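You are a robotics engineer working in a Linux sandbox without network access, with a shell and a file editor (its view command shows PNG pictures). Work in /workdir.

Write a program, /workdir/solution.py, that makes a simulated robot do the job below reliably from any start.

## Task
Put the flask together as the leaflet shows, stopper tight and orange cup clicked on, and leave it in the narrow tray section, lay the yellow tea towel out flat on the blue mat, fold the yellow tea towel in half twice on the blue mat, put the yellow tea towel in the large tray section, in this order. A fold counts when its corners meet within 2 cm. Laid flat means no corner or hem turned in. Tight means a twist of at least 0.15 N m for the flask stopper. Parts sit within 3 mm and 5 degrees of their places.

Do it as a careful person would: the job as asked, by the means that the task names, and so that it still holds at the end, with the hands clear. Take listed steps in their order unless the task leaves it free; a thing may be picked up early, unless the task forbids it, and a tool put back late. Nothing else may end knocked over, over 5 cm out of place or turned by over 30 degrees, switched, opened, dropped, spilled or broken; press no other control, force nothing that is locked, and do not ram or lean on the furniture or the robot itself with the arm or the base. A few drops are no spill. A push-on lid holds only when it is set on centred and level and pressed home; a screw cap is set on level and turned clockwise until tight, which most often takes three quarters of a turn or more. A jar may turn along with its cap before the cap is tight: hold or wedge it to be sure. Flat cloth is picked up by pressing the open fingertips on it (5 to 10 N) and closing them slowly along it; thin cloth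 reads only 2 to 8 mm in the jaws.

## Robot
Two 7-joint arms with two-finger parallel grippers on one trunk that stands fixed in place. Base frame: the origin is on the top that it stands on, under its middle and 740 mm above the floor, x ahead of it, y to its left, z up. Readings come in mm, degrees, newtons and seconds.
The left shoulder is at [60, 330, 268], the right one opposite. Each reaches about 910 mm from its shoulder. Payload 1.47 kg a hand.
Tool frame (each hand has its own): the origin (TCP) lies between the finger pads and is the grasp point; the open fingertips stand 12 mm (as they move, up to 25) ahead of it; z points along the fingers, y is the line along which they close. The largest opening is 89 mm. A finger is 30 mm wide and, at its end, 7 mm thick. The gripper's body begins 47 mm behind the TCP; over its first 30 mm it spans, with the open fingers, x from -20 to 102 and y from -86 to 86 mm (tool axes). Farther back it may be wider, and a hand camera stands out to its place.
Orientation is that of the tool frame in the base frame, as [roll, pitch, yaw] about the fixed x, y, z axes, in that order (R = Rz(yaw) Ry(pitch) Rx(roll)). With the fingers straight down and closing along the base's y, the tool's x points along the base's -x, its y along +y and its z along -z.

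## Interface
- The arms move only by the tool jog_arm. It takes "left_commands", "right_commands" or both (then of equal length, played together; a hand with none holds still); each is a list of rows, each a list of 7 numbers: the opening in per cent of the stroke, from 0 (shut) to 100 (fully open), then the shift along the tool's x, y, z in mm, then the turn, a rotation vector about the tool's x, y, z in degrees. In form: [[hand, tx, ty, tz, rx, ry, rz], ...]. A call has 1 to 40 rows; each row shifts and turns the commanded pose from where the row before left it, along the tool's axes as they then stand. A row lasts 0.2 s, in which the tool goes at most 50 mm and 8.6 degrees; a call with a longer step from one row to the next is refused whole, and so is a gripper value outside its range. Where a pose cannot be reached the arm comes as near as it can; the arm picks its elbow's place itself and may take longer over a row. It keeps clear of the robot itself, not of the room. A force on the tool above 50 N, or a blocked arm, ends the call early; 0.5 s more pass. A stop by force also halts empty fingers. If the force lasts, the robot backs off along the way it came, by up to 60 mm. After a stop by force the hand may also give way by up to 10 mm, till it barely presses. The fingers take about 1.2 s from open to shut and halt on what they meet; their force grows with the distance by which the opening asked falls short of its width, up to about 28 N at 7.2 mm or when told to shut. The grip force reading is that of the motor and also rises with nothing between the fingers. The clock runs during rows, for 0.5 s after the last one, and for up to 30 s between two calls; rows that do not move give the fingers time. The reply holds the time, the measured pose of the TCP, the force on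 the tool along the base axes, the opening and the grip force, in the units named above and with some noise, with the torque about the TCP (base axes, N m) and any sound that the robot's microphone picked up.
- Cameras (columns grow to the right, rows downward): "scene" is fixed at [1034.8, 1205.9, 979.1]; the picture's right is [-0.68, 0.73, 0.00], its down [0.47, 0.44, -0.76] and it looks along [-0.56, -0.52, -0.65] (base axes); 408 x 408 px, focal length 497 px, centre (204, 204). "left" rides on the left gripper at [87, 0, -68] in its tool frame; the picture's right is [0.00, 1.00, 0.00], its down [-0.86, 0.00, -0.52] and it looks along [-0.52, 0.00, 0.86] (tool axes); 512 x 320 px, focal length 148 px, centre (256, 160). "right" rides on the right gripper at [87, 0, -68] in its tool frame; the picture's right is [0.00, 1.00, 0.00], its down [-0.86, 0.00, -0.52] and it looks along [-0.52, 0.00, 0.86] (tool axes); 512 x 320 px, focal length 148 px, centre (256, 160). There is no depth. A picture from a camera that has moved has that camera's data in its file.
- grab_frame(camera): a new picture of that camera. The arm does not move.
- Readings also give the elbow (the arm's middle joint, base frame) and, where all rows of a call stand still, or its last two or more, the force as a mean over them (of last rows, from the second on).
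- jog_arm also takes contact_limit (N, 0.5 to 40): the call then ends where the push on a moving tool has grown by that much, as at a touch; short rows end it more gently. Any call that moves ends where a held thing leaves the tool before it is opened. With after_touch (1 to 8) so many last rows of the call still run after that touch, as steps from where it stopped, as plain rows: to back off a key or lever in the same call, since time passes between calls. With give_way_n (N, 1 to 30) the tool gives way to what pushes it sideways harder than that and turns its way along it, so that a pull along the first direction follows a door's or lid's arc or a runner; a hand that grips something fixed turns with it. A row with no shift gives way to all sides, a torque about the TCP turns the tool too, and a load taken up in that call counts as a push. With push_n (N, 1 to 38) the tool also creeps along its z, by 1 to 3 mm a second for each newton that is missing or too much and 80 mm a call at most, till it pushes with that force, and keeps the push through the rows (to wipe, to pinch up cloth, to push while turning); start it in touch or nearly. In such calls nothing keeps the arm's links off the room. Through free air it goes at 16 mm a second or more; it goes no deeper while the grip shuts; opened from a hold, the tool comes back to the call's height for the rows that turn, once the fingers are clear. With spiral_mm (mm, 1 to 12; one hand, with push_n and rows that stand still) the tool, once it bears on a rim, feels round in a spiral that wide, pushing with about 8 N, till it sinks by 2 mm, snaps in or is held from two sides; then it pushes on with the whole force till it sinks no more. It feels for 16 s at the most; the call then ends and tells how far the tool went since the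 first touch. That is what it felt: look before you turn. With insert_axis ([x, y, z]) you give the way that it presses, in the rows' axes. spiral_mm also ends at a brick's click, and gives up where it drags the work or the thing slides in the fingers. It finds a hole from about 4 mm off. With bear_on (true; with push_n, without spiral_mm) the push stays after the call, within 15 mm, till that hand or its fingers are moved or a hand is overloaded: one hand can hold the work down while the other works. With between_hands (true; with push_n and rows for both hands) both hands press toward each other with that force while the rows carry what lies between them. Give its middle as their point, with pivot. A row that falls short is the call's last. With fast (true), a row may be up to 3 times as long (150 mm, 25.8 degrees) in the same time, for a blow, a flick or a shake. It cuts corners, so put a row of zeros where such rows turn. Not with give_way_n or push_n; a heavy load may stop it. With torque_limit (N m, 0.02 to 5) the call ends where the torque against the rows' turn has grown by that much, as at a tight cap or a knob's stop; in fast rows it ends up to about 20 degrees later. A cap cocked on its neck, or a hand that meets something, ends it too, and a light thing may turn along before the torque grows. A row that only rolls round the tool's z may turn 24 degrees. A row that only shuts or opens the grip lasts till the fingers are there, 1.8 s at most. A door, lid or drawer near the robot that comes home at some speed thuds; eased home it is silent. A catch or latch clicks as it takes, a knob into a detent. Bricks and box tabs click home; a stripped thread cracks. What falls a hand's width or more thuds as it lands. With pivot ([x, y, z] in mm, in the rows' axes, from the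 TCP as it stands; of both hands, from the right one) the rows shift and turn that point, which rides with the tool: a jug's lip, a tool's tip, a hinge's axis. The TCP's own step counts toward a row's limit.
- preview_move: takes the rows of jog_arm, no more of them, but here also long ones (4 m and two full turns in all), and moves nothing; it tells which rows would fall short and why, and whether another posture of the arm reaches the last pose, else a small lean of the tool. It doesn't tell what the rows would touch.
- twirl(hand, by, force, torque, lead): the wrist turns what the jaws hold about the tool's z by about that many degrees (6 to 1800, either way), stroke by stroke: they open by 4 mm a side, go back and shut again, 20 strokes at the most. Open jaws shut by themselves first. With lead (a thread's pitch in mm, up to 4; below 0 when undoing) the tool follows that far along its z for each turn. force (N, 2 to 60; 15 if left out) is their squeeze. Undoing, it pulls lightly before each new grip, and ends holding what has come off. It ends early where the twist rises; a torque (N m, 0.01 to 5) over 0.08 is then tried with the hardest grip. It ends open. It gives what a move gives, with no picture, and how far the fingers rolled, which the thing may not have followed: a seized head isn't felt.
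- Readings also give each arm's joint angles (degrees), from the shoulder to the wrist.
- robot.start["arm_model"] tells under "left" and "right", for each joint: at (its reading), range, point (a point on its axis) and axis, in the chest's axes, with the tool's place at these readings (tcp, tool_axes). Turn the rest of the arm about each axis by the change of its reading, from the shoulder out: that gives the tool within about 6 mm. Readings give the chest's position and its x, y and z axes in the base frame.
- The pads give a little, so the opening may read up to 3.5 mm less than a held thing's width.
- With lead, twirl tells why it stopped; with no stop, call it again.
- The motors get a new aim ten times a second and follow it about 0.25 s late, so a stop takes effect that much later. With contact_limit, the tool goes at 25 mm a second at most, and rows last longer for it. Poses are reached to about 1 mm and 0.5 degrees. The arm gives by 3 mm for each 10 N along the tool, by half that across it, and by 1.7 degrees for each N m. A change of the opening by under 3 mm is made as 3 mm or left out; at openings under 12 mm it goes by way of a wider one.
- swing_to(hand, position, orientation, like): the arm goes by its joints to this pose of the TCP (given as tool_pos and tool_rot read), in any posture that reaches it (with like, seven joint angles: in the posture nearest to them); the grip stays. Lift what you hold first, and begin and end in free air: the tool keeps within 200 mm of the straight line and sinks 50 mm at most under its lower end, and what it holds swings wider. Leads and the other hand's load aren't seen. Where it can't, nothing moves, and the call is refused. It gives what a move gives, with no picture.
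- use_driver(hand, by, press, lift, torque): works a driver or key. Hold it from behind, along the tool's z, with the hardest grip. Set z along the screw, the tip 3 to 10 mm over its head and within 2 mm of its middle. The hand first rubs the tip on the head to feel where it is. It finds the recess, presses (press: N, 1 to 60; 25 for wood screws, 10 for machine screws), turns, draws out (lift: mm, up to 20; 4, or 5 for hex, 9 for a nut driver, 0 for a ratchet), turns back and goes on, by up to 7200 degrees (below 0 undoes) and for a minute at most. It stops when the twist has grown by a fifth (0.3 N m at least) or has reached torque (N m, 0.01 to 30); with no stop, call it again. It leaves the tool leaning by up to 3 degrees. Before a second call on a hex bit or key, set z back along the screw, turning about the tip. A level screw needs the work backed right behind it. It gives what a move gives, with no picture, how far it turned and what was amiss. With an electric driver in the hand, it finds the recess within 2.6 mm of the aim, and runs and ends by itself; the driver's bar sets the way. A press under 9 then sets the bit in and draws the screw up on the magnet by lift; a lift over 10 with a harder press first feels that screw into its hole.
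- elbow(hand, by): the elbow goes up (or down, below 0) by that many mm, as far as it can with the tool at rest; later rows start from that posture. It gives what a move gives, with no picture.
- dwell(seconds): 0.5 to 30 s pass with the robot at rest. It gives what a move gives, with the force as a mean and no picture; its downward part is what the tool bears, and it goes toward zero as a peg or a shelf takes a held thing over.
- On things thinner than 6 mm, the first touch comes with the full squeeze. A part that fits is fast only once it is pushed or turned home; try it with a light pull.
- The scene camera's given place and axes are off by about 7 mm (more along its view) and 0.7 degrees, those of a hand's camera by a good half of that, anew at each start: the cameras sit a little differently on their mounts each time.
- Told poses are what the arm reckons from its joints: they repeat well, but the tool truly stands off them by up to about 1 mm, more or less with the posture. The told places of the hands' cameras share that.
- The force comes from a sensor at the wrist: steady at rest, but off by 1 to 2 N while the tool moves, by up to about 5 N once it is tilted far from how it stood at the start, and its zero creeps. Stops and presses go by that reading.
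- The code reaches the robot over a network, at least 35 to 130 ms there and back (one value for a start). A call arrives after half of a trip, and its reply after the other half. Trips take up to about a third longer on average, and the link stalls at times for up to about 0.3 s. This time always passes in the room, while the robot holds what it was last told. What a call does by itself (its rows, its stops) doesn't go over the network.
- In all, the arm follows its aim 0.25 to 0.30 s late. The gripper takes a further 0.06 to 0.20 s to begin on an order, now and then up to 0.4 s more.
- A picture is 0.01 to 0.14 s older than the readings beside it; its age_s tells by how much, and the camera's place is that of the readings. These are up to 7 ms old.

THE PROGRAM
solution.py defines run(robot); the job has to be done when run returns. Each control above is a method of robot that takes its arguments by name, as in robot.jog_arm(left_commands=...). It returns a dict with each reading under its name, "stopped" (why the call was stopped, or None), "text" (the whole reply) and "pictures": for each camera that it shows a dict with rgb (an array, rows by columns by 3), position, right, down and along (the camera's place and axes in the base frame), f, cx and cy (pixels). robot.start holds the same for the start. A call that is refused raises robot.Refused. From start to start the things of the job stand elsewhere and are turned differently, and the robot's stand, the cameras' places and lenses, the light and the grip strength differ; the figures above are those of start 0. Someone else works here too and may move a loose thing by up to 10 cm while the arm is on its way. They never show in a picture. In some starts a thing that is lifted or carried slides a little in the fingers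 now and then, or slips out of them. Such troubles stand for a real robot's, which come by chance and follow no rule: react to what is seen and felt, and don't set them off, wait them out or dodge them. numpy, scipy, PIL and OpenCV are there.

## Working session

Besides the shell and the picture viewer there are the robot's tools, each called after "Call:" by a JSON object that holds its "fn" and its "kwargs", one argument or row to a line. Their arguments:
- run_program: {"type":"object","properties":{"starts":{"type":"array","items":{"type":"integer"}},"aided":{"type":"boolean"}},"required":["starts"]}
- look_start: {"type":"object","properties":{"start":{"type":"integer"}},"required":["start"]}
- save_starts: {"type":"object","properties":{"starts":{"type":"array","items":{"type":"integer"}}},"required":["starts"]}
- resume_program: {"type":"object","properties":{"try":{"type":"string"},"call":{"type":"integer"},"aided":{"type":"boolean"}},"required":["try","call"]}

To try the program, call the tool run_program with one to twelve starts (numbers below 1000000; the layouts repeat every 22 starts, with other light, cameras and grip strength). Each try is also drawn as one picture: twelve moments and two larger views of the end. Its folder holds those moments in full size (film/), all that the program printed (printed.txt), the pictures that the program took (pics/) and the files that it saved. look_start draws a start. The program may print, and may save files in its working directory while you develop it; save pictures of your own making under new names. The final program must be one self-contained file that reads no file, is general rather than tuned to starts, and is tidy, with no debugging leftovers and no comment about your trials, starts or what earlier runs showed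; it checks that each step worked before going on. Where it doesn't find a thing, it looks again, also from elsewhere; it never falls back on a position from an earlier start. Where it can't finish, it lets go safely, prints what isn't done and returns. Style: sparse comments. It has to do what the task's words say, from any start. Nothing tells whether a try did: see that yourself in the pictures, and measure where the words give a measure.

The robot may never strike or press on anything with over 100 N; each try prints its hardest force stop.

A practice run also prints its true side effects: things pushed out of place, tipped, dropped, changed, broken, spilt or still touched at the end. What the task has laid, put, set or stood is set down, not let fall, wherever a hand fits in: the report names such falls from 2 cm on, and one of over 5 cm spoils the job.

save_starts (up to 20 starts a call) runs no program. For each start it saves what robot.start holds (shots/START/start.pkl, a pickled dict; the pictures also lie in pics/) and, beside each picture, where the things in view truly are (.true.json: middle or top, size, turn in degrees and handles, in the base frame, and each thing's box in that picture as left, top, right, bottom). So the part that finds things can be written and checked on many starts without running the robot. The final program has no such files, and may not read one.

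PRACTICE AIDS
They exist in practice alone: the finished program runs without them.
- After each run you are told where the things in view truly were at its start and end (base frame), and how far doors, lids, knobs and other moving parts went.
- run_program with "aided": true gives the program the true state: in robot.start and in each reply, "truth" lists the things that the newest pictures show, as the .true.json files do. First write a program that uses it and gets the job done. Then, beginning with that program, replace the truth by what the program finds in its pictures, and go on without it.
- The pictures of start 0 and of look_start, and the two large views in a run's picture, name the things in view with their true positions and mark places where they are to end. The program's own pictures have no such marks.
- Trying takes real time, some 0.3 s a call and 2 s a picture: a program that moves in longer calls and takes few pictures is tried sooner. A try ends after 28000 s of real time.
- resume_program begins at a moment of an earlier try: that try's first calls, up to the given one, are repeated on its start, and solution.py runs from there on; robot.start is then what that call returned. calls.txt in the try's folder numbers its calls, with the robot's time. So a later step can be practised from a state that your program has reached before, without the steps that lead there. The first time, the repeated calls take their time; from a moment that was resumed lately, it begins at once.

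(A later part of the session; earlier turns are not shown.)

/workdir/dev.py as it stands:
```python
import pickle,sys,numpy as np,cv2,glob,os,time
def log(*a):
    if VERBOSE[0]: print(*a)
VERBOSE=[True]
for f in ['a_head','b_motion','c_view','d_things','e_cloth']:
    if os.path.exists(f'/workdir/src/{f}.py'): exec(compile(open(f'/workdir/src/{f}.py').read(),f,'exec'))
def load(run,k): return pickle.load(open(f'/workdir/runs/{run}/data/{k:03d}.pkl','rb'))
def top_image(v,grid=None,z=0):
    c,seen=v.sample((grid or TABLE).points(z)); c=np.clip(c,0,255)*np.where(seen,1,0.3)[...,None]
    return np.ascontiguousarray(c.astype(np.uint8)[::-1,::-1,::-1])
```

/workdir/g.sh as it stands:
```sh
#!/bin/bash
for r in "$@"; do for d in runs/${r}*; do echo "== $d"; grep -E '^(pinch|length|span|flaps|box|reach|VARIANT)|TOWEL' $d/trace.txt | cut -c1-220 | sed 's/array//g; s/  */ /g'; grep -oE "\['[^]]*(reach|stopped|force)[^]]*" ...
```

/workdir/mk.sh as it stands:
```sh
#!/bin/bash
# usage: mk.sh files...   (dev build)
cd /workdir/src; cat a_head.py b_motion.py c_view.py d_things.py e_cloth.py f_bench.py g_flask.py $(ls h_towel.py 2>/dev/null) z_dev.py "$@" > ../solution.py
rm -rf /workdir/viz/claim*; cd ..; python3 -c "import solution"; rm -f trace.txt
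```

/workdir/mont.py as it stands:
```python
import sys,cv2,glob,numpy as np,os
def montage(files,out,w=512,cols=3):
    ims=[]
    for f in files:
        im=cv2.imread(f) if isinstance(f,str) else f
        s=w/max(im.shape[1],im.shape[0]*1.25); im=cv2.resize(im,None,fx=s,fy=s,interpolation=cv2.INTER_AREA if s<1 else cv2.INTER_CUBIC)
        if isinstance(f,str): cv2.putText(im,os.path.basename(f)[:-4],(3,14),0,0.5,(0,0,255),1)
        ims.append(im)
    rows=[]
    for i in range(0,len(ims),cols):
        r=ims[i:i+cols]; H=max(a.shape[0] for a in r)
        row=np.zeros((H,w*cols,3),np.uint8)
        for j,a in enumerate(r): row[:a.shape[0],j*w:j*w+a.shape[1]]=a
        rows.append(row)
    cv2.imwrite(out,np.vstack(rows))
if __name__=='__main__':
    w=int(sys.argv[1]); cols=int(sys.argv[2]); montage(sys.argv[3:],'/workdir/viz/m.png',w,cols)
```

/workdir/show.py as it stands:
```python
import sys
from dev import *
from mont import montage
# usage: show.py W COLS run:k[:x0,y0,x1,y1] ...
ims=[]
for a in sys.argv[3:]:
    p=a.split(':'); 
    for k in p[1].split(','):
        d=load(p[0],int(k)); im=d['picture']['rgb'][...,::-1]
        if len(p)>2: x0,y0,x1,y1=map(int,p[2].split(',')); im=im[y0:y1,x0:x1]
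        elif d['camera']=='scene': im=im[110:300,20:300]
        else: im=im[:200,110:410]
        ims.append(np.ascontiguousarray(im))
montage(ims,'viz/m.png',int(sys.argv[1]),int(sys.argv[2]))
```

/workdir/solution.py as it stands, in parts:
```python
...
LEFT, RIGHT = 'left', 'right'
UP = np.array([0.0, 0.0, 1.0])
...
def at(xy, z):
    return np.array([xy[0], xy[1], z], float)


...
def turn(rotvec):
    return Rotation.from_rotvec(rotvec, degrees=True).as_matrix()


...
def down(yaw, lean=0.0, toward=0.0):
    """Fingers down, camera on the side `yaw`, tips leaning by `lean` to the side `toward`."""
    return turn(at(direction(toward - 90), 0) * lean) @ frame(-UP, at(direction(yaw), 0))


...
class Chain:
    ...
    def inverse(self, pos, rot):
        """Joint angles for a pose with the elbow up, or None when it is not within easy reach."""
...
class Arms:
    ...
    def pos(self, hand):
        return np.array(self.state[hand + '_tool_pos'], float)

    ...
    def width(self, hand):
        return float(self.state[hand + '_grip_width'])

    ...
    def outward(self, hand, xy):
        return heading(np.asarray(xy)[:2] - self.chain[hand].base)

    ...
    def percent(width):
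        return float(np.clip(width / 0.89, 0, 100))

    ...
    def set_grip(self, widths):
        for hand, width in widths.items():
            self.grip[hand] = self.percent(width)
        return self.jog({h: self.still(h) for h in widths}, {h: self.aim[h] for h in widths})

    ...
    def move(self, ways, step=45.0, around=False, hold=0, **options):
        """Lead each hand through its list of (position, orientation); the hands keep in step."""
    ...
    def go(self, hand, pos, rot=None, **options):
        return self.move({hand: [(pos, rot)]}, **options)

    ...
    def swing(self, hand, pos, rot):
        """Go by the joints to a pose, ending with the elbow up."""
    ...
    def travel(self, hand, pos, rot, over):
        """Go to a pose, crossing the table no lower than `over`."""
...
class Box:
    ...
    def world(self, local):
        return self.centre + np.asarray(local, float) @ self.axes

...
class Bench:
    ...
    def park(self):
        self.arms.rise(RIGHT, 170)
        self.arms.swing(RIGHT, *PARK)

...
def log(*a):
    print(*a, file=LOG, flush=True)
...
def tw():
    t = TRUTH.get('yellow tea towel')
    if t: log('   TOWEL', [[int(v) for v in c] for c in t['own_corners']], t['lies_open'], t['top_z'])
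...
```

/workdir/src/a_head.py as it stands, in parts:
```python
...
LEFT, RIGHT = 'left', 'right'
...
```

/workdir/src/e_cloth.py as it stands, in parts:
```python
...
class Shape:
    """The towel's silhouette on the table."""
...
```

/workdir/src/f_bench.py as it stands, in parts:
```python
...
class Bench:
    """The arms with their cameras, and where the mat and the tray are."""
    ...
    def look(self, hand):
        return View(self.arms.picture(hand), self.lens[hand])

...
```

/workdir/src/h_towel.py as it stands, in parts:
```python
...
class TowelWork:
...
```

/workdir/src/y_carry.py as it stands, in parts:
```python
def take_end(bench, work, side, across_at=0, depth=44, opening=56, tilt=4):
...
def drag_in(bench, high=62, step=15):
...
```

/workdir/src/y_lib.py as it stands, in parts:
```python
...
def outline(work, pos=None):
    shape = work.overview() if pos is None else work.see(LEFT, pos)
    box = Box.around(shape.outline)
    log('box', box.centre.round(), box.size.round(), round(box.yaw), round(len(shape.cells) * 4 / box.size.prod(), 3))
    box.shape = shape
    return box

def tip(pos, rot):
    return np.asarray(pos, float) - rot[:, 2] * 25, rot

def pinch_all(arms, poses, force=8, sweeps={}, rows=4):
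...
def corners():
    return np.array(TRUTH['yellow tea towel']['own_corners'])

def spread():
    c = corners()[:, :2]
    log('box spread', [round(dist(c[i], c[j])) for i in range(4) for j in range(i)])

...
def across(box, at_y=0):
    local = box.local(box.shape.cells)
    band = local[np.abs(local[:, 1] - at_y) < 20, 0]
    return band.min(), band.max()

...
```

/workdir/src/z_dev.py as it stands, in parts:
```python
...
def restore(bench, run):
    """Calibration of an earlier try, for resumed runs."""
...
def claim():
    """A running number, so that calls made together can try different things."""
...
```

Call:
{"fn": "resume_program", "kwargs": {
  "try": "024_start2",
  "call": 128,
  "aided": true
}}

```text
start 2: the program ran to its end; ended at 266 s after 18 calls; force stops 0; side effects: none; picture: runs/028_start2/film.png
truly, at the start (base frame, mm): narrow tray section top [130.0, 823.0, 6.0], turned 86.0 degrees; flask body middle [106.0, 649.0, 68.0], turned -89.0 degrees; tea strainer middle [500.0, 694.0, 21.0], turned 52.0 degrees; white cup middle [308.0, 642.0, 20.0], turned 81.0 degrees; flask stopper middle [429.0, 644.0, 16.0], turned 40.0 degrees; orange cup middle [199.0, 641.0, 26.0], turned -113.0 degrees; yellow tea towel middle [230.0, 400.0, 20.0], its own corners [[256.0, 375.0, 2.0], [186.0, 320.0, 2.0], [237.0, 408.0, 27.0], [278.0, 554.0, 2.0]], 26% lying open; blue mat top [267.0, 327.0, 1.0], turned 90.0 degrees; large tray section top [299.0, 812.0, 6.0], turned 86.0 degrees; flask leaflet middle [-73.0, 646.0, 133.0], turned 91.0 degrees; picnic tray middle [257.0, 815.0, 14.0], turned 86.0 degrees; green shorts middle [281.0, -72.0, 30.0], its own corners (two of the hem, then the upper outer ends) [[232.0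, -30.0, 1.0], [252.0, -138.0, 1.0], [270.0, -158.0, 35.0], [178.0, -68.0, 2.0]], the middle of its top edge [308.0, -154.0, 49.0], 23% lying open
truly, at the end (base frame, mm): narrow tray section top [130.0, 823.0, 6.0], turned 86.0 degrees; flask body middle [106.0, 649.0, 68.0], turned -89.0 degrees; tea strainer middle [500.0, 694.0, 21.0], turned 52.0 degrees; flask stopper middle [429.0, 644.0, 16.0], turned 40.0 degrees; orange cup middle [199.0, 641.0, 26.0], turned -113.0 degrees; yellow tea towel middle [308.0, 798.0, 15.0], its own corners [[383.0, 756.0, 21.0], [366.0, 748.0, 11.0], [340.0, 651.0, 26.0], [358.0, 658.0, 22.0]], 30% lying open; blue mat top [267.0, 327.0, 1.0], turned 90.0 degrees; large tray section top [299.0, 812.0, 6.0], turned 86.0 degrees; picnic tray middle [257.0, 815.0, 14.0], turned 86.0 degrees; green shorts middle [281.0, -72.0, 30.0], its own corners (two of the hem, then the upper outer ends) [[232.0, -30.0, 1.0], [252.0, -138.0, 1.0], [270.0, -158.0, 35.0], [178.0, -68.0, 2.0]], the middle of its top edge [308.0, -154.0, 49.0], 23% lying open; long divider middle [172.0, 1161.0, 27.0], turned 180.0 degrees; flask leaflet middle [-73.0, 646.0, 133.0], turned 91.0 degrees; short divider middle [172.0, 1193.0, 27.0], turned -180.0 degrees; folded beige shorts middle [286.0, -433.0, 24.0], turned 91.0 degrees; folded blue shorts middle [294.0, -430.0, 8.0], turned 89.0 degrees
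```

```bash
cd /workdir && ./g.sh 028; python3 show.py 560 2 028_start2:2,3,4:140,110,380,260 028_start2:5
```

```text
== runs/028_start2
 TOWEL [[439, 147, 21], [426, 157, 6], [424, 119, 13], [443, 143, 5]] 0.25 27.0
box [368. 196.] [168. 235.] -3 0.885
box spread [16, 32, 38, 6, 22, 31]
pinch [(9.5, ([374.6, 271.3, 28.3]))] None
 TOWEL [[366, 497, 21], [352, 498, 5], [345, 378, 2], [362, 388, 2]] 0.29 48.0
box spread [14, 121, 120, 109, 110, 20]
 TOWEL [[375, 613, 22], [352, 614, 13], [343, 494, 2], [360, 505, 2]] 0.27 89.0
box spread [23, 123, 120, 109, 109, 20]
 TOWEL [[383, 756, 21], [366, 748, 11], [340, 651, 27], [358, 658, 22]] 0.28 52.0
box spread [19, 113, 100, 101, 90, 19]
 TOWEL [[383, 756, 21], [366, 748, 11], [340, 651, 26], [358, 658, 22]] 0.3 50.0
box spread [19, 113, 100, 101, 90, 19]
```

View /workdir/viz/m.png

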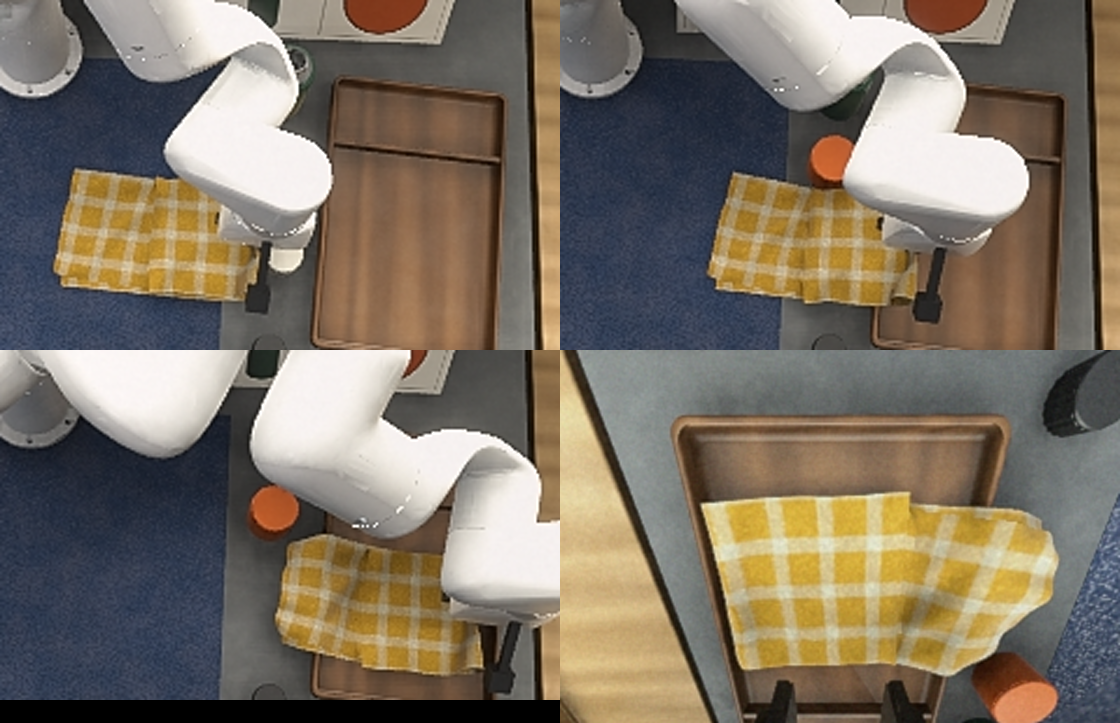

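```bash
cd /workdir && for r in 028 026 020; do grep -E 'jog_arm' runs/${r}_start2/trace.txt | sed -E 's/ q\[[^]]*\]//; s/ M[-0-9.]+//' | cut -c1-150 | tail -11 | head -7; echo; done
```

```text
  [244.8|5] jog_arm  L p[373.9,296.5,84.9] r[176,0,-3] F[0.2,0.1,0.0] w55.9 g0 
  [245.8|6] jog_arm  L p[373.4,296.3,55.2] r[176,0,-3] F[0.2,0.2,-0.4] w55.9 g0 
  [247.2|8] jog_arm {'contact_limit': 4} L p[373.8,296.3,34.2] r[176,0,-3] F[0.1,0.4,-0.2] w55.9 g0 
  [248.8|13] jog_arm {'push_n': 8} L p[374.4,296.0,23.9] r[176,0,-3] F[-5.0,1.9,13.0] w57.6 g4 
  [251.5|26] jog_arm {'push_n': 8} L p[374.6,271.3,28.3] r[176,0,-3] F[-0.3,4.6,9.2] w9.5 g24 
  [252.9|33] jog_arm  L p[372.2,269.8,50.1] r[176,0,-3] F[0.3,0.0,-0.3] w8.8 g22 
  [257.5|56] jog_arm  L p[289.1,623.7,45.1] r[180,0,-4] F[0.4,-0.1,-0.1] w3.6 g7 

  [245.8|126] jog_arm  L p[373.7,296.4,54.9] r[176,0,-3] F[0.1,0.2,-0.2] w55.9 g0 
  [247.2|128] jog_arm {'contact_limit': 4} L p[373.7,296.0,35.1] r[176,0,-3] F[0.2,0.4,0.1] w55.9 g0 
  [248.8|134] jog_arm {'push_n': 8} L p[373.8,295.3,24.1] r[176,0,-3] F[-4.0,2.7,11.7] w57.1 g3 
  [251.0|145] jog_arm {'push_n': 8} L p[374.3,271.5,28.4] r[176,0,-3] F[0.5,3.4,6.8] w9.5 g25 
  [252.4|153] jog_arm  L p[372.2,270.0,49.9] r[176,0,-3] F[0.3,0.3,-0.2] w8.8 g23 
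  [256.0|171] jog_arm  L p[372.1,139.4,224.6] r[180,0,0] F[0.3,0.3,-0.4] w8.8 g23 
  [264.6|214] jog_arm  L p[241.9,816.3,276.6] r[180,0,-94] F[0.2,0.0,-0.3] w2.4 g5 

  [231.1|85] jog_arm  L p[393.8,356.5,80.3] r[-175,0,0] F[0.2,0.2,-0.2] w55.6 g0 
  [232.1|87] jog_arm  L p[393.2,356.6,50.6] r[-175,0,0] F[0.4,0.4,0.1] w55.6 g0 
  [233.5|91] jog_arm {'contact_limit': 4} L p[394.0,356.9,30.1] r[-175,0,0] F[0.0,0.3,0.2] w55.6 g0 
  [235.1|96] jog_arm {'push_n': 8} L p[393.9,357.2,25.0] r[-175,0,0] F[-3.3,-1.3,9.0] w55.9 g3 
  [237.5|106] jog_arm {'push_n': 8} L p[396.2,381.3,31.3] r[-175,0,0] F[0.3,-3.5,8.9] w9.2 g28 
  [241.9|122] jog_arm  L p[353.7,532.8,235.7] r[180,0,0] F[0.2,0.4,-0.6] w5.6 g18 
  [246.5|142] jog_arm  L p[240.0,816.0,269.5] r[180,0,86] F[0.3,0.0,-0.5] w4.4 g28 
```

```bash
cd /workdir && cat > src/x20.py <<'E'

def run(robot):
    bench = Bench(robot); arms = bench.arms
    restore(bench, '011_start2')
    work = TowelWork(bench)
    take_end(bench, work, 1, depth=64, opening=78, tilt=4)
    bench.look(LEFT)
    drag_in(bench)
E
sed -i 's/    bench.look(.scene.); tw(); spread()$/    bench.look("scene"); tw(); spread(); log("box w", arms.width(LEFT))/' src/y_carry.py; ./mk.sh y_lib.py y_carry.py x20.py
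```

```text
(no output)
```

Call:
{"fn": "resume_program", "kwargs": {
  "try": "024_start2",
  "call": 128,
  "aided": true
}}

```text
start 2: the program ran to its end; ended at 266 s after 19 calls; force stops 0; side effects: none; picture: runs/029_start2/film.png
truly, at the start (base frame, mm): narrow tray section top [130.0, 823.0, 6.0], turned 86.0 degrees; flask body middle [106.0, 649.0, 68.0], turned -89.0 degrees; tea strainer middle [500.0, 694.0, 21.0], turned 52.0 degrees; white cup middle [308.0, 642.0, 20.0], turned 81.0 degrees; flask stopper middle [429.0, 644.0, 16.0], turned 40.0 degrees; orange cup middle [199.0, 641.0, 26.0], turned -113.0 degrees; yellow tea towel middle [230.0, 400.0, 20.0], its own corners [[256.0, 375.0, 2.0], [186.0, 320.0, 2.0], [237.0, 408.0, 27.0], [278.0, 554.0, 2.0]], 26% lying open; blue mat top [267.0, 327.0, 1.0], turned 90.0 degrees; large tray section top [299.0, 812.0, 6.0], turned 86.0 degrees; flask leaflet middle [-73.0, 646.0, 133.0], turned 91.0 degrees; picnic tray middle [257.0, 815.0, 14.0], turned 86.0 degrees; green shorts middle [281.0, -72.0, 30.0], its own corners (two of the hem, then the upper outer ends) [[232.0, -30.0, 1.0], [252.0, -138.0, 1.0], [270.0, -158.0, 35.0], [178.0, -68.0, 2.0]], the middle of its top edge [308.0, -154.0, 49.0], 23% lying open
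truly, at the end (base frame, mm): narrow tray section top [130.0, 823.0, 6.0], turned 86.0 degrees; flask body middle [106.0, 649.0, 68.0], turned -89.0 degrees; tea strainer middle [500.0, 694.0, 21.0], turned 52.0 degrees; white cup middle [317.0, 678.0, 20.0], turned 59.0 degrees; flask stopper middle [429.0, 644.0, 16.0], turned 40.0 degrees; orange cup middle [199.0, 641.0, 26.0], turned -113.0 degrees; yellow tea towel middle [306.0, 811.0, 15.0], its own corners [[375.0, 774.0, 27.0], [366.0, 779.0, 10.0], [363.0, 675.0, 31.0], [357.0, 657.0, 22.0]], 29% lying open; blue mat top [267.0, 327.0, 1.0], turned 90.0 degrees; large tray section top [299.0, 812.0, 6.0], turned 86.0 degrees; picnic tray middle [257.0, 815.0, 14.0], turned 86.0 degrees; green shorts middle [281.0, -72.0, 30.0], its own corners (two of the hem, then the upper outer ends) [[232.0, -30.0, 1.0], [252.0, -138.0, 1.0], [270.0, -158.0, 35.0], [178.0, -68.0, 2.0]], the middle of its top edge [308.0, -154.0, 49.0], 23% lying open; long divider middle [172.0, 1161.0, 27.0], turned 180.0 degrees; flask leaflet middle [-73.0, 646.0, 133.0], turned 91.0 degrees; short divider middle [172.0, 1193.0, 27.0], turned -180.0 degrees; folded beige shorts middle [286.0, -433.0, 24.0], turned 91.0 degrees; folded blue shorts middle [294.0, -430.0, 8.0], turned 89.0 degrees
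```

```bash
cd /workdir && ./g.sh 029; python3 show.py 420 3 029_start2:2:130,20,380,270 029_start2:4:140,110,380,260 029_start2:6
```

```text
== runs/029_start2
 TOWEL [[439, 147, 21], [426, 157, 6], [424, 119, 13], [443, 143, 5]] 0.25 27.0
box [368. 196.] [168. 235.] -3 0.885
box spread [16, 32, 38, 6, 22, 31]
pinch [(11.6, ([374.1, 250.6, 28.9]))] None
 TOWEL [[357, 514, 24], [346, 520, 6], [346, 399, 4], [355, 395, 2]] 0.28 58.0
box spread [13, 116, 121, 119, 125, 10]
box w 10.9
 TOWEL [[367, 623, 35], [353, 637, 24], [358, 521, 4], [358, 506, 2]] 0.27 99.0
box spread [20, 102, 116, 117, 131, 15]
box w 10.9
 TOWEL [[375, 774, 27], [366, 779, 10], [363, 675, 31], [357, 657, 22]] 0.27 58.0
box spread [10, 100, 104, 118, 122, 19]
box w 10.9
 TOWEL [[375, 774, 27], [366, 779, 10], [363, 675, 31], [357, 657, 22]] 0.29 53.0
box spread [10, 100, 104, 118, 122, 19]
```

View /workdir/viz/m.png

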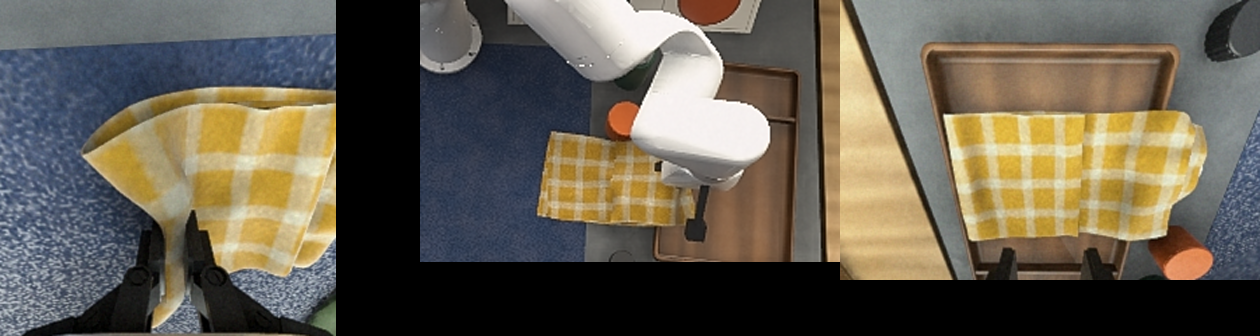

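```bash
cd /workdir
cat > src/y_fold2.py <<'E'

class Pair:
    def __init__(self, arms, half=61, splay=7):
        self.arms, self.half, self.splay = arms, half, splay
    def rot(self, h, xy, lean, yaw=0):
        if h == RIGHT:
            return down(yaw, lean, 90)
        r = np.linalg.norm(np.asarray(xy)[:2] - self.arms.chain[LEFT].base)
        splay = float(np.clip((r - 255) / 4, 0, self.splay))
        return turn(at((0, -splay), 0)) @ down(max(180 + yaw, self.arms.outward(LEFT, xy) + 193), lean, 90)
    def along(self, marks, step=25, **options):
        arms = self.arms
        ways = {LEFT: [], RIGHT: []}
        for x, y, z, lean_l, lean_r in marks:
            for h, s in ((LEFT, -1), (RIGHT, 1)):
                p = np.array([x + s * self.half, y, z])
                ways[h].append(tip(p, self.rot(h, p, lean_r if h == RIGHT else lean_l)))
                if arms.chain[h].inverse(*ways[h][-1]) is None: log('reach', h, p.round())
        arms.move(ways, step, **options)
        log('box at', [(arms.pos(h) + 25 * arms.rot(h)[:, 2]).round() for h in ways], [arms.width(h) for h in ways])

def take_pair(bench, work, depth=44, opening=56):
    arms = bench.arms
    box = outline(work)
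    low, high = across(box, -box.size[1] / 2 + 30)
    local = box.local(box.shape.cells)
    def end_at(x):
        return local[np.abs(local[:, 0] - x) < 10, 1].min() + 3
    mid = (low + high) / 2
    pair = Pair(arms)
    xs = {LEFT: mid - 61, RIGHT: mid + 61}
    n = -box.axes[1]
    poses = {}
    for h in xs:
        xy = box.world((xs[h], end_at(xs[h]))) + n * (opening / 2 - depth)
        poses[h] = tip(at(xy, 8), pair.rot(h, xy, 3))
    arms.grip.update(dict.fromkeys(poses, arms.percent(opening)))
    arms.travel(LEFT, poses[LEFT][0] + UP * 50, poses[LEFT][1], over=110)
    arms.swing(RIGHT, poses[RIGHT][0] + (30, -130, 60), poses[RIGHT][1])
    arms.move({RIGHT: [(poses[RIGHT][0] + (8, -60, 50), None), (poses[RIGHT][0] + UP * 50, None)]})
    pinch_all(arms, poses, 8, dict.fromkeys(poses, -n * (opening - 6) / 2), rows=6)
    arms.move({h: [(arms.pos(h) + UP * 25, None)] for h in poses}, 15, hold=2)
    arms.aim = {h: (arms.pos(h), arms.rot(h)) for h in poses}
    return pair, (poses[LEFT][0][0] + poses[RIGHT][0][0]) / 2

def leave(bench, work):
    arms = bench.arms
    arms.move({h: [(at(arms.pos(h), 100), None)] for h in (LEFT, RIGHT)}, 25)
    arms.go(RIGHT, arms.pos(RIGHT) + (20, -150, 50))
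    bench.park()
    box = outline(work, (360, 220, 220)); spread()
    return box
E
cat > src/x21.py <<'E'

def run(robot):
    bench = Bench(robot); arms = bench.arms
    restore(bench, '011_start2')
    work = TowelWork(bench)
    pair, x = take_pair(bench, work)
    pair.along([(x, 130, 120, 0, 0), (x, 70, 245, 0, 0), (x, 70, 190, 0, 0)], hold=1)
    bench.look(LEFT); bench.look(RIGHT); tw()
    end = np.sort(corners()[:, 1])[2:].mean()
    pair.along([(x, end - 190, 160, 0, 0), (x, end - 130, 115, 0, 0), (x, end - 70, 55, 0, 0), (x, end - 41, 16, 0, 0)], hold=1)
    bench.look(LEFT); bench.look(RIGHT); tw(); spread()
    arms.set_grip({LEFT: 40, RIGHT: 40})
    bench.look(RIGHT); tw(); spread()
    pair.along([(x, end - 30, 12, 0, 0), (x, end + 30, 12, 0, 8)], step=10)
    bench.look(RIGHT); tw(); spread()
    leave(bench, work)
E
./mk.sh y_lib.py y_fold2.py x21.py; python3 - <<'E'
from solution import *
print((turn(at((0,-7),0))@down(180))[:,2])
E
rm -f trace.txt
```

```text
[ 0.12186934  0.         -0.99254615]
```

Call:
{"fn": "resume_program", "kwargs": {
  "try": "024_start2",
  "call": 103,
  "aided": true
}}

```text
start 2: the program ran to its end; ended at 236 s after 28 calls; force stops 0; side effects: none; picture: runs/030_start2/film.png
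truly, at the start (base frame, mm): narrow tray section top [130.0, 823.0, 6.0], turned 86.0 degrees; flask body middle [106.0, 649.0, 68.0], turned -89.0 degrees; tea strainer middle [500.0, 694.0, 21.0], turned 52.0 degrees; white cup middle [308.0, 642.0, 20.0], turned 81.0 degrees; flask stopper middle [429.0, 644.0, 16.0], turned 40.0 degrees; orange cup middle [199.0, 641.0, 26.0], turned -113.0 degrees; yellow tea towel middle [230.0, 400.0, 20.0], its own corners [[256.0, 375.0, 2.0], [186.0, 320.0, 2.0], [237.0, 408.0, 27.0], [278.0, 554.0, 2.0]], 26% lying open; blue mat top [267.0, 327.0, 1.0], turned 90.0 degrees; large tray section top [299.0, 812.0, 6.0], turned 86.0 degrees; flask leaflet middle [-73.0, 646.0, 133.0], turned 91.0 degrees; picnic tray middle [257.0, 815.0, 14.0], turned 86.0 degrees; green shorts middle [281.0, -72.0, 30.0], its own corners (two of the hem, then the upper outer ends) [[232.0, -30.0, 1.0], [252.0, -138.0, 1.0], [270.0, -158.0, 35.0], [178.0, -68.0, 2.0]], the middle of its top edge [308.0, -154.0, 49.0], 23% lying open
truly, at the end (base frame, mm): narrow tray section top [130.0, 823.0, 6.0], turned 86.0 degrees; flask body middle [106.0, 649.0, 68.0], turned -89.0 degrees; tea strainer middle [500.0, 694.0, 21.0], turned 52.0 degrees; white cup middle [308.0, 642.0, 20.0], turned 81.0 degrees; flask stopper middle [429.0, 644.0, 16.0], turned 40.0 degrees; orange cup middle [199.0, 641.0, 26.0], turned -113.0 degrees; yellow tea towel middle [354.0, 230.0, 6.0], its own corners [[436.0, 324.0, 17.0], [289.0, 217.0, 24.0], [425.0, 340.0, 12.0], [433.0, 336.0, 17.0]], 27% lying open; blue mat top [267.0, 327.0, 1.0], turned 90.0 degrees; large tray section top [299.0, 812.0, 6.0], turned 86.0 degrees; green shorts middle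 [281.0, -72.0, 30.0], its own corners (two of the hem, then the upper outer ends) [[232.0, -30.0, 1.0], [252.0, -138.0, 1.0], [270.0, -158.0, 35.0], [178.0, -68.0, 2.0]], the middle of its top edge [308.0, -154.0, 49.0], 23% lying open; folded beige shorts middle [286.0, -433.0, 24.0], turned 91.0 degrees; folded blue shorts middle [294.0, -430.0, 8.0], turned 89.0 degrees
```

```bash
cd /workdir && ./g.sh 030; grep -n grab runs/030_start2/calls.txt | tail -8 | cut -c1-40 | tr '\n' ';'; python3 show.py 420 3 030_start2:3,4,5,6,7:106,20,406,260 030_start2:8
```

```text
== runs/030_start2
 TOWEL [[438, 112, 12], [436, 114, 2], [411, 537, 16], [436, 544, 26]] 0.5 26.0
box [367. 332.] [160. 452.] 0 0.945
pinch [(5.3, ([301.2, 148.5, 27.7])), (10.0, ([425.4, 149.5, 28.1]))] None
box at [([301., 70., 190.]), ([423., 70., 190.])] [5.3, 10.0]
 TOWEL [[433, 66, 207], [284, 66, 105], [425, 340, 12], [433, 336, 17]] 0.34 207.0
reach right [422. 297. 16.]
box at [([300., 297., 17.]), ([423., 297., 17.])] [5.3, 10.0]
 TOWEL [[433, 293, 34], [289, 217, 23], [425, 340, 12], [433, 336, 17]] 0.26 34.0
box spread [163, 48, 183, 43, 187, 9]
 TOWEL [[432, 315, 27], [289, 217, 23], [425, 340, 12], [433, 336, 17]] 0.27 32.0
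box spread [173, 26, 183, 21, 187, 9]
reach right [422. 308. 12.]
reach right [422. 368. 12.]
box at [([300., 303., 14.]), ([423., 298., 17.])] [40.0, 40.0]
 TOWEL [[432, 317, 27], [289, 217, 24], [425, 340, 13], [433, 336, 17]] 0.27 27.0
box spread [174, 24, 183, 19, 187, 9]
 TOWEL [[436, 324, 17], [289, 217, 24], [425, 340, 12], [433, 336, 17]] 0.27 26.0
box [354. 237.] [161. 231.] -3 0.955
box spread [182, 19, 183, 12, 187, 9]
['right hand out of reach, approached as far as the arm can: row 1 (row 1: the arm is stretched; short by 5.0 mm and 0.0 degrees)'
['right hand out of reach, approached as far as the arm can: row 3 (row 3: the arm is stretched; short by 20.0 mm and 0.0 degrees)'
105:105 197.2 s grab_frame;116:116 216.8 s grab_frame;117:117 216.9 s grab_frame;119:119 220.5 s grab_frame;120:120 220.6 s grab_frame;122:122 222.0 s grab_frame;124:124 222.9 s grab_frame;131:131 236.0 s grab_frame;
```

View /workdir/viz/m.png

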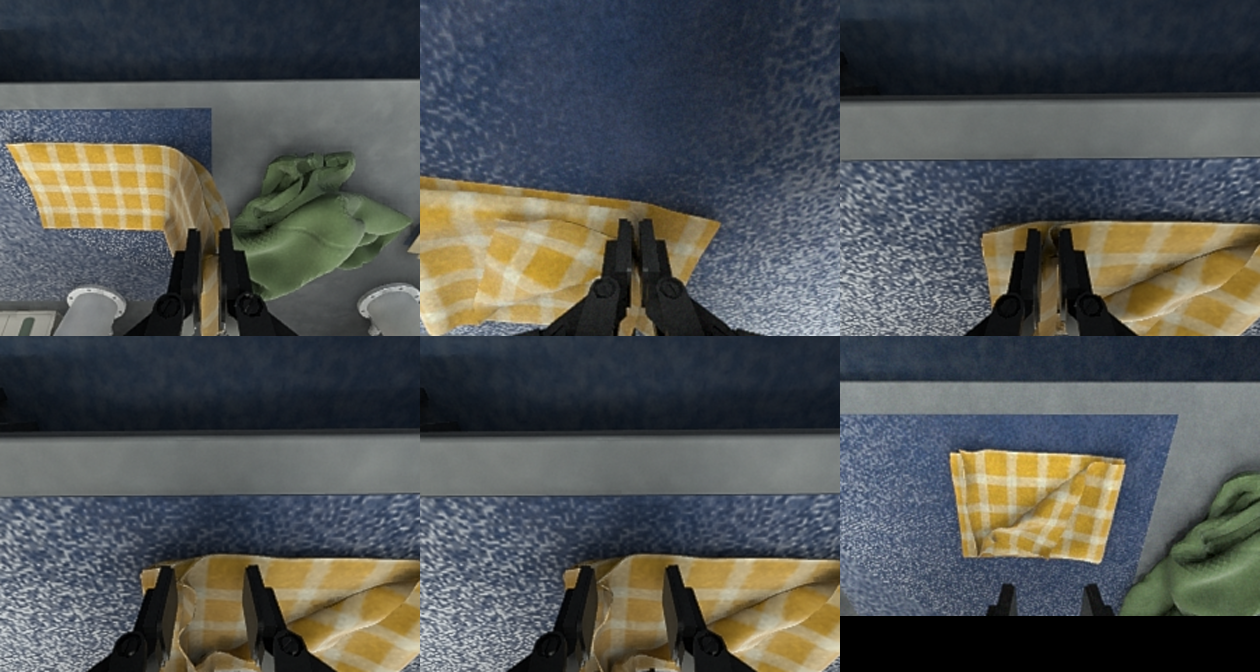

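```bash
cd /workdir
cat > src/x22.py <<'E'

def trial(bench, work, y, tilt, depth, force, rows=6):
    arms = bench.arms
    opening = depth + 14
    arms.grip[LEFT] = arms.percent(opening)
    arms.travel(LEFT, np.array([420, y, 130.]), down(-90), over=110)
    shape = Shape(bench.look(LEFT), bench.mat)
    edge = shape.cells[np.abs(shape.cells[:, 1] - y) < 12, 0].max() - 3
    xy = np.array([edge + opening / 2 - depth, y])
    pose = tip(at(xy, 8), down(-90, -tilt, 0))
    pinch_all(arms, {LEFT: pose}, force, {LEFT: np.array([-(opening - 6) / 2, 0])}, rows=rows)
    p = arms.pos(LEFT)
    arms.go(LEFT, p + UP * 45, step=15, hold=2)
    bench.look(LEFT)
    log('box trial', y, tilt, depth, force, edge, arms.width(LEFT))
    arms.go(LEFT, p + (depth - 10, 0, 6), step=15)
    arms.set_grip({LEFT: opening})

def run(robot):
    bench = Bench(robot); arms = bench.arms
    restore(bench, '011_start2')
    work = TowelWork(bench)
    tilt, depth, force = [(1, 44, 8), (3, 44, 8), (6, 44, 8), (2.5, 62, 8), (3, 44, 16)][claim()]
    for y in (140, 500, 320, 230, 410):
        trial(bench, work, y, tilt, depth, force)
E
./mk.sh y_lib.py x22.py
```

```text
(no output)
```

Call:
{"fn": "resume_program", "kwargs": {
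  "try": "024_start2",
  "call": 103
}}

```text
start 2: the program ran to its end; ended at 273 s after 54 calls; force stops 0; side effects: picnic towel is still touched; picture: runs/031_start2/film.png
truly, at the start (base frame, mm): narrow tray section top [130.0, 823.0, 6.0], turned 86.0 degrees; flask body middle [106.0, 649.0, 68.0], turned -89.0 degrees; tea strainer middle [500.0, 694.0, 21.0], turned 52.0 degrees; white cup middle [308.0, 642.0, 20.0], turned 81.0 degrees; flask stopper middle [429.0, 644.0, 16.0], turned 40.0 degrees; orange cup middle [199.0, 641.0, 26.0], turned -113.0 degrees; yellow tea towel middle [230.0, 400.0, 20.0], its own corners [[256.0, 375.0, 2.0], [186.0, 320.0, 2.0], [237.0, 408.0, 27.0], [278.0, 554.0, 2.0]], 26% lying open; blue mat top [267.0, 327.0, 1.0], turned 90.0 degrees; large tray section top [299.0, 812.0, 6.0], turned 86.0 degrees; flask leaflet middle [-73.0, 646.0, 133.0], turned 91.0 degrees; picnic tray middle [257.0, 815.0, 14.0], turned 86.0 degrees; green shorts middle [281.0, -72.0, 30.0], its own corners (two of the hem, then the upper outer ends) [[232.0, -30.0, 1.0], [252.0, -138.0, 1.0], [270.0, -158.0, 35.0], [178.0, -68.0, 2.0]], the middle of its top edge [308.0, -154.0, 49.0], 23% lying open
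truly, at the end (base frame, mm): narrow tray section top [130.0, 823.0, 6.0], turned 86.0 degrees; flask body middle [106.0, 649.0, 68.0], turned -89.0 degrees; tea strainer middle [500.0, 694.0, 21.0], turned 52.0 degrees; white cup middle [308.0, 642.0, 20.0], turned 81.0 degrees; flask stopper middle [429.0, 644.0, 16.0], turned 40.0 degrees; orange cup middle [199.0, 641.0, 26.0], turned -113.0 degrees; yellow tea towel middle [432.0, 336.0, 6.0], its own corners [[505.0, 131.0, 2.0], [474.0, 126.0, 1.0], [495.0, 541.0, 6.0], [499.0, 535.0, 2.0]], 46% lying open; blue mat top [267.0, 327.0, 1.0], turned 90.0 degrees; large tray section top [299.0, 812.0, 6.0], turned 86.0 degrees; green shorts middle [281.0, -72.0, 30.0], its own corners (two of the hem, then the upper outer ends) [[232.0, -30.0, 1.0], [252.0, -138.0, 1.0], [270.0, -158.0, 35.0], [178.0, -68.0, 2.0]], the middle of its top edge [308.0, -154.0, 49.0], 23% lying open; folded beige shorts middle [286.0, -433.0, 24.0], turned 91.0 degrees; folded blue shorts middle [294.0, -430.0, 8.0], turned 89.0 degrees
```

Call:
{"fn": "resume_program", "kwargs": {
  "try": "024_start2",
  "call": 103
}}

```text
start 2: the program ran to its end; ended at 270 s after 54 calls; force stops 0; side effects: none; picture: runs/032_start2/film.png
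truly, at the start (base frame, mm): narrow tray section top [130.0, 823.0, 6.0], turned 86.0 degrees; flask body middle [106.0, 649.0, 68.0], turned -89.0 degrees; tea strainer middle [500.0, 694.0, 21.0], turned 52.0 degrees; white cup middle [308.0, 642.0, 20.0], turned 81.0 degrees; flask stopper middle [429.0, 644.0, 16.0], turned 40.0 degrees; orange cup middle [199.0, 641.0, 26.0], turned -113.0 degrees; yellow tea towel middle [230.0, 400.0, 20.0], its own corners [[256.0, 375.0, 2.0], [186.0, 320.0, 2.0], [237.0, 408.0, 27.0], [278.0, 554.0, 2.0]], 26% lying open; blue mat top [267.0, 327.0, 1.0], turned 90.0 degrees; large tray section top [299.0, 812.0, 6.0], turned 86.0 degrees; flask leaflet middle [-73.0, 646.0, 133.0], turned 91.0 degrees; picnic tray middle [257.0, 815.0, 14.0], turned 86.0 degrees; green shorts middle [281.0, -72.0, 30.0], its own corners (two of the hem, then the upper outer ends) [[232.0, -30.0, 1.0], [252.0, -138.0, 1.0], [270.0, -158.0, 35.0], [178.0, -68.0, 2.0]], the middle of its top edge [308.0, -154.0, 49.0], 23% lying open
truly, at the end (base frame, mm): narrow tray section top [130.0, 823.0, 6.0], turned 86.0 degrees; flask body middle [106.0, 649.0, 68.0], turned -89.0 degrees; tea strainer middle [500.0, 694.0, 21.0], turned 52.0 degrees; white cup middle [308.0, 642.0, 20.0], turned 81.0 degrees; flask stopper middle [429.0, 644.0, 16.0], turned 40.0 degrees; orange cup middle [199.0, 641.0, 26.0], turned -113.0 degrees; yellow tea towel middle [422.0, 332.0, 8.0], its own corners [[499.0, 128.0, 2.0], [479.0, 160.0, 5.0], [488.0, 537.0, 4.0], [504.0, 525.0, 1.0]], 43% lying open; blue mat top [267.0, 327.0, 1.0], turned 90.0 degrees; large tray section top [299.0, 812.0, 6.0], turned 86.0 degrees; green shorts middle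 [281.0, -72.0, 30.0], its own corners (two of the hem, then the upper outer ends) [[232.0, -30.0, 1.0], [252.0, -138.0, 1.0], [270.0, -158.0, 35.0], [178.0, -68.0, 2.0]], the middle of its top edge [308.0, -154.0, 49.0], 23% lying open; folded beige shorts middle [286.0, -433.0, 24.0], turned 91.0 degrees; folded blue shorts middle [294.0, -430.0, 8.0], turned 89.0 degrees
```

Call:
{"fn": "resume_program", "kwargs": {
  "try": "024_start2",
  "call": 103
}}

```text
start 2: the program ran to its end; ended at 272 s after 54 calls; force stops 1, the hardest at 82 N; side effects: none; picture: runs/033_start2/film.png
truly, at the start (base frame, mm): narrow tray section top [130.0, 823.0, 6.0], turned 86.0 degrees; flask body middle [106.0, 649.0, 68.0], turned -89.0 degrees; tea strainer middle [500.0, 694.0, 21.0], turned 52.0 degrees; white cup middle [308.0, 642.0, 20.0], turned 81.0 degrees; flask stopper middle [429.0, 644.0, 16.0], turned 40.0 degrees; orange cup middle [199.0, 641.0, 26.0], turned -113.0 degrees; yellow tea towel middle [230.0, 400.0, 20.0], its own corners [[256.0, 375.0, 2.0], [186.0, 320.0, 2.0], [237.0, 408.0, 27.0], [278.0, 554.0, 2.0]], 26% lying open; blue mat top [267.0, 327.0, 1.0], turned 90.0 degrees; large tray section top [299.0, 812.0, 6.0], turned 86.0 degrees; flask leaflet middle [-73.0, 646.0, 133.0], turned 91.0 degrees; picnic tray middle [257.0, 815.0, 14.0], turned 86.0 degrees; green shorts middle [281.0, -72.0, 30.0], its own corners (two of the hem, then the upper outer ends) [[232.0, -30.0, 1.0], [252.0, -138.0, 1.0], [270.0, -158.0, 35.0], [178.0, -68.0, 2.0]], the middle of its top edge [308.0, -154.0, 49.0], 23% lying open
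truly, at the end (base frame, mm): narrow tray section top [130.0, 823.0, 6.0], turned 86.0 degrees; flask body middle [106.0, 649.0, 68.0], turned -89.0 degrees; tea strainer middle [500.0, 694.0, 21.0], turned 52.0 degrees; white cup middle [308.0, 642.0, 20.0], turned 81.0 degrees; flask stopper middle [429.0, 644.0, 16.0], turned 40.0 degrees; orange cup middle [199.0, 641.0, 26.0], turned -113.0 degrees; yellow tea towel middle [412.0, 327.0, 6.0], its own corners [[501.0, 121.0, 1.0], [466.0, 129.0, 2.0], [453.0, 528.0, 11.0], [483.0, 501.0, 1.0]], 51% lying open; blue mat top [267.0, 327.0, 1.0], turned 90.0 degrees; large tray section top [299.0, 812.0, 6.0], turned 86.0 degrees; green shorts middle [281.0, -72.0, 30.0], its own corners (two of the hem, then the upper outer ends) [[232.0, -30.0, 1.0], [252.0, -138.0, 1.0], [270.0, -158.0, 35.0], [178.0, -68.0, 2.0]], the middle of its top edge [308.0, -154.0, 49.0], 23% lying open; folded beige shorts middle [286.0, -433.0, 24.0], turned 91.0 degrees; folded blue shorts middle [294.0, -430.0, 8.0], turned 89.0 degrees
```

Call:
{"fn": "resume_program", "kwargs": {
  "try": "024_start2",
  "call": 103
}}

```text
start 2: the program ran to its end; ended at 275 s after 54 calls; force stops 0; side effects: none; picture: runs/034_start2/film.png
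truly, at the start (base frame, mm): narrow tray section top [130.0, 823.0, 6.0], turned 86.0 degrees; flask body middle [106.0, 649.0, 68.0], turned -89.0 degrees; tea strainer middle [500.0, 694.0, 21.0], turned 52.0 degrees; white cup middle [308.0, 642.0, 20.0], turned 81.0 degrees; flask stopper middle [429.0, 644.0, 16.0], turned 40.0 degrees; orange cup middle [199.0, 641.0, 26.0], turned -113.0 degrees; yellow tea towel middle [230.0, 400.0, 20.0], its own corners [[256.0, 375.0, 2.0], [186.0, 320.0, 2.0], [237.0, 408.0, 27.0], [278.0, 554.0, 2.0]], 26% lying open; blue mat top [267.0, 327.0, 1.0], turned 90.0 degrees; large tray section top [299.0, 812.0, 6.0], turned 86.0 degrees; flask leaflet middle [-73.0, 646.0, 133.0], turned 91.0 degrees; picnic tray middle [257.0, 815.0, 14.0], turned 86.0 degrees; green shorts middle [281.0, -72.0, 30.0], its own corners (two of the hem, then the upper outer ends) [[232.0, -30.0, 1.0], [252.0, -138.0, 1.0], [270.0, -158.0, 35.0], [178.0, -68.0, 2.0]], the middle of its top edge [308.0, -154.0, 49.0], 23% lying open
truly, at the end (base frame, mm): narrow tray section top [130.0, 823.0, 6.0], turned 86.0 degrees; flask body middle [106.0, 649.0, 68.0], turned -89.0 degrees; tea strainer middle [500.0, 694.0, 21.0], turned 52.0 degrees; white cup middle [308.0, 642.0, 20.0], turned 81.0 degrees; flask stopper middle [429.0, 644.0, 16.0], turned 40.0 degrees; orange cup middle [199.0, 641.0, 26.0], turned -113.0 degrees; yellow tea towel middle [437.0, 325.0, 10.0], its own corners [[481.0, 168.0, 3.0], [470.0, 137.0, 3.0], [476.0, 518.0, 5.0], [491.0, 506.0, 1.0]], 40% lying open; blue mat top [267.0, 327.0, 1.0], turned 90.0 degrees; large tray section top [299.0, 812.0, 6.0], turned 86.0 degrees; green shorts middle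 [281.0, -72.0, 30.0], its own corners (two of the hem, then the upper outer ends) [[232.0, -30.0, 1.0], [252.0, -138.0, 1.0], [270.0, -158.0, 35.0], [178.0, -68.0, 2.0]], the middle of its top edge [308.0, -154.0, 49.0], 23% lying open; folded beige shorts middle [286.0, -433.0, 24.0], turned 91.0 degrees; folded blue shorts middle [294.0, -430.0, 8.0], turned 89.0 degrees
```

```bash
cd /workdir && ./g.sh 031 032 033 034 | grep -v pinch | tr '\n' ';'; python3 show.py 260 5 03{1,2,3,4}_start2:2,4,6,8,10:166,50,346,220
```

```text
== runs/031_start2;VARIANT 0 03:05:12;box trial 140 1 44 8 437.0 3.6;box trial 500 1 44 8 439.0 3.2;box trial 320 1 44 8 461.0 3.6;box trial 230 1 44 8 479.0 10.9;box trial 410 1 44 8 479.0 3.6;== runs/032_start2;VARIANT 1 03:09:15;box trial 140 3 44 8 437.0 3.6;box trial 500 3 44 8 439.0 8.0;box trial 320 3 44 8 453.0 4.4;box trial 230 3 44 8 469.0 10.4;box trial 410 3 44 8 459.0 8.0;== runs/033_start2;VARIANT 2 03:13:18;box trial 140 6 44 8 437.0 4.1;box trial 500 6 44 8 441.0 3.6;box trial 320 6 44 8 455.0 9.5;box trial 230 6 44 8 469.0 23.1;box trial 410 6 44 8 463.0 2.4;['stopped in row 2 (left hand): the force on the tool passed its limit at 82 N (the readings are from after the stop); the commanded pose is now the mea';== runs/034_start2;VARIANT 3 03:17:35;box trial 140 2.5 62 8 437.0 4.4;box trial 500 2.5 62 8 441.0 10.4;box trial 320 2.5 62 8 463.0 4.1;box trial 230 2.5 62 8 475.0 10.4;box trial 410 2.5 62 8 477.0 10.9;
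```

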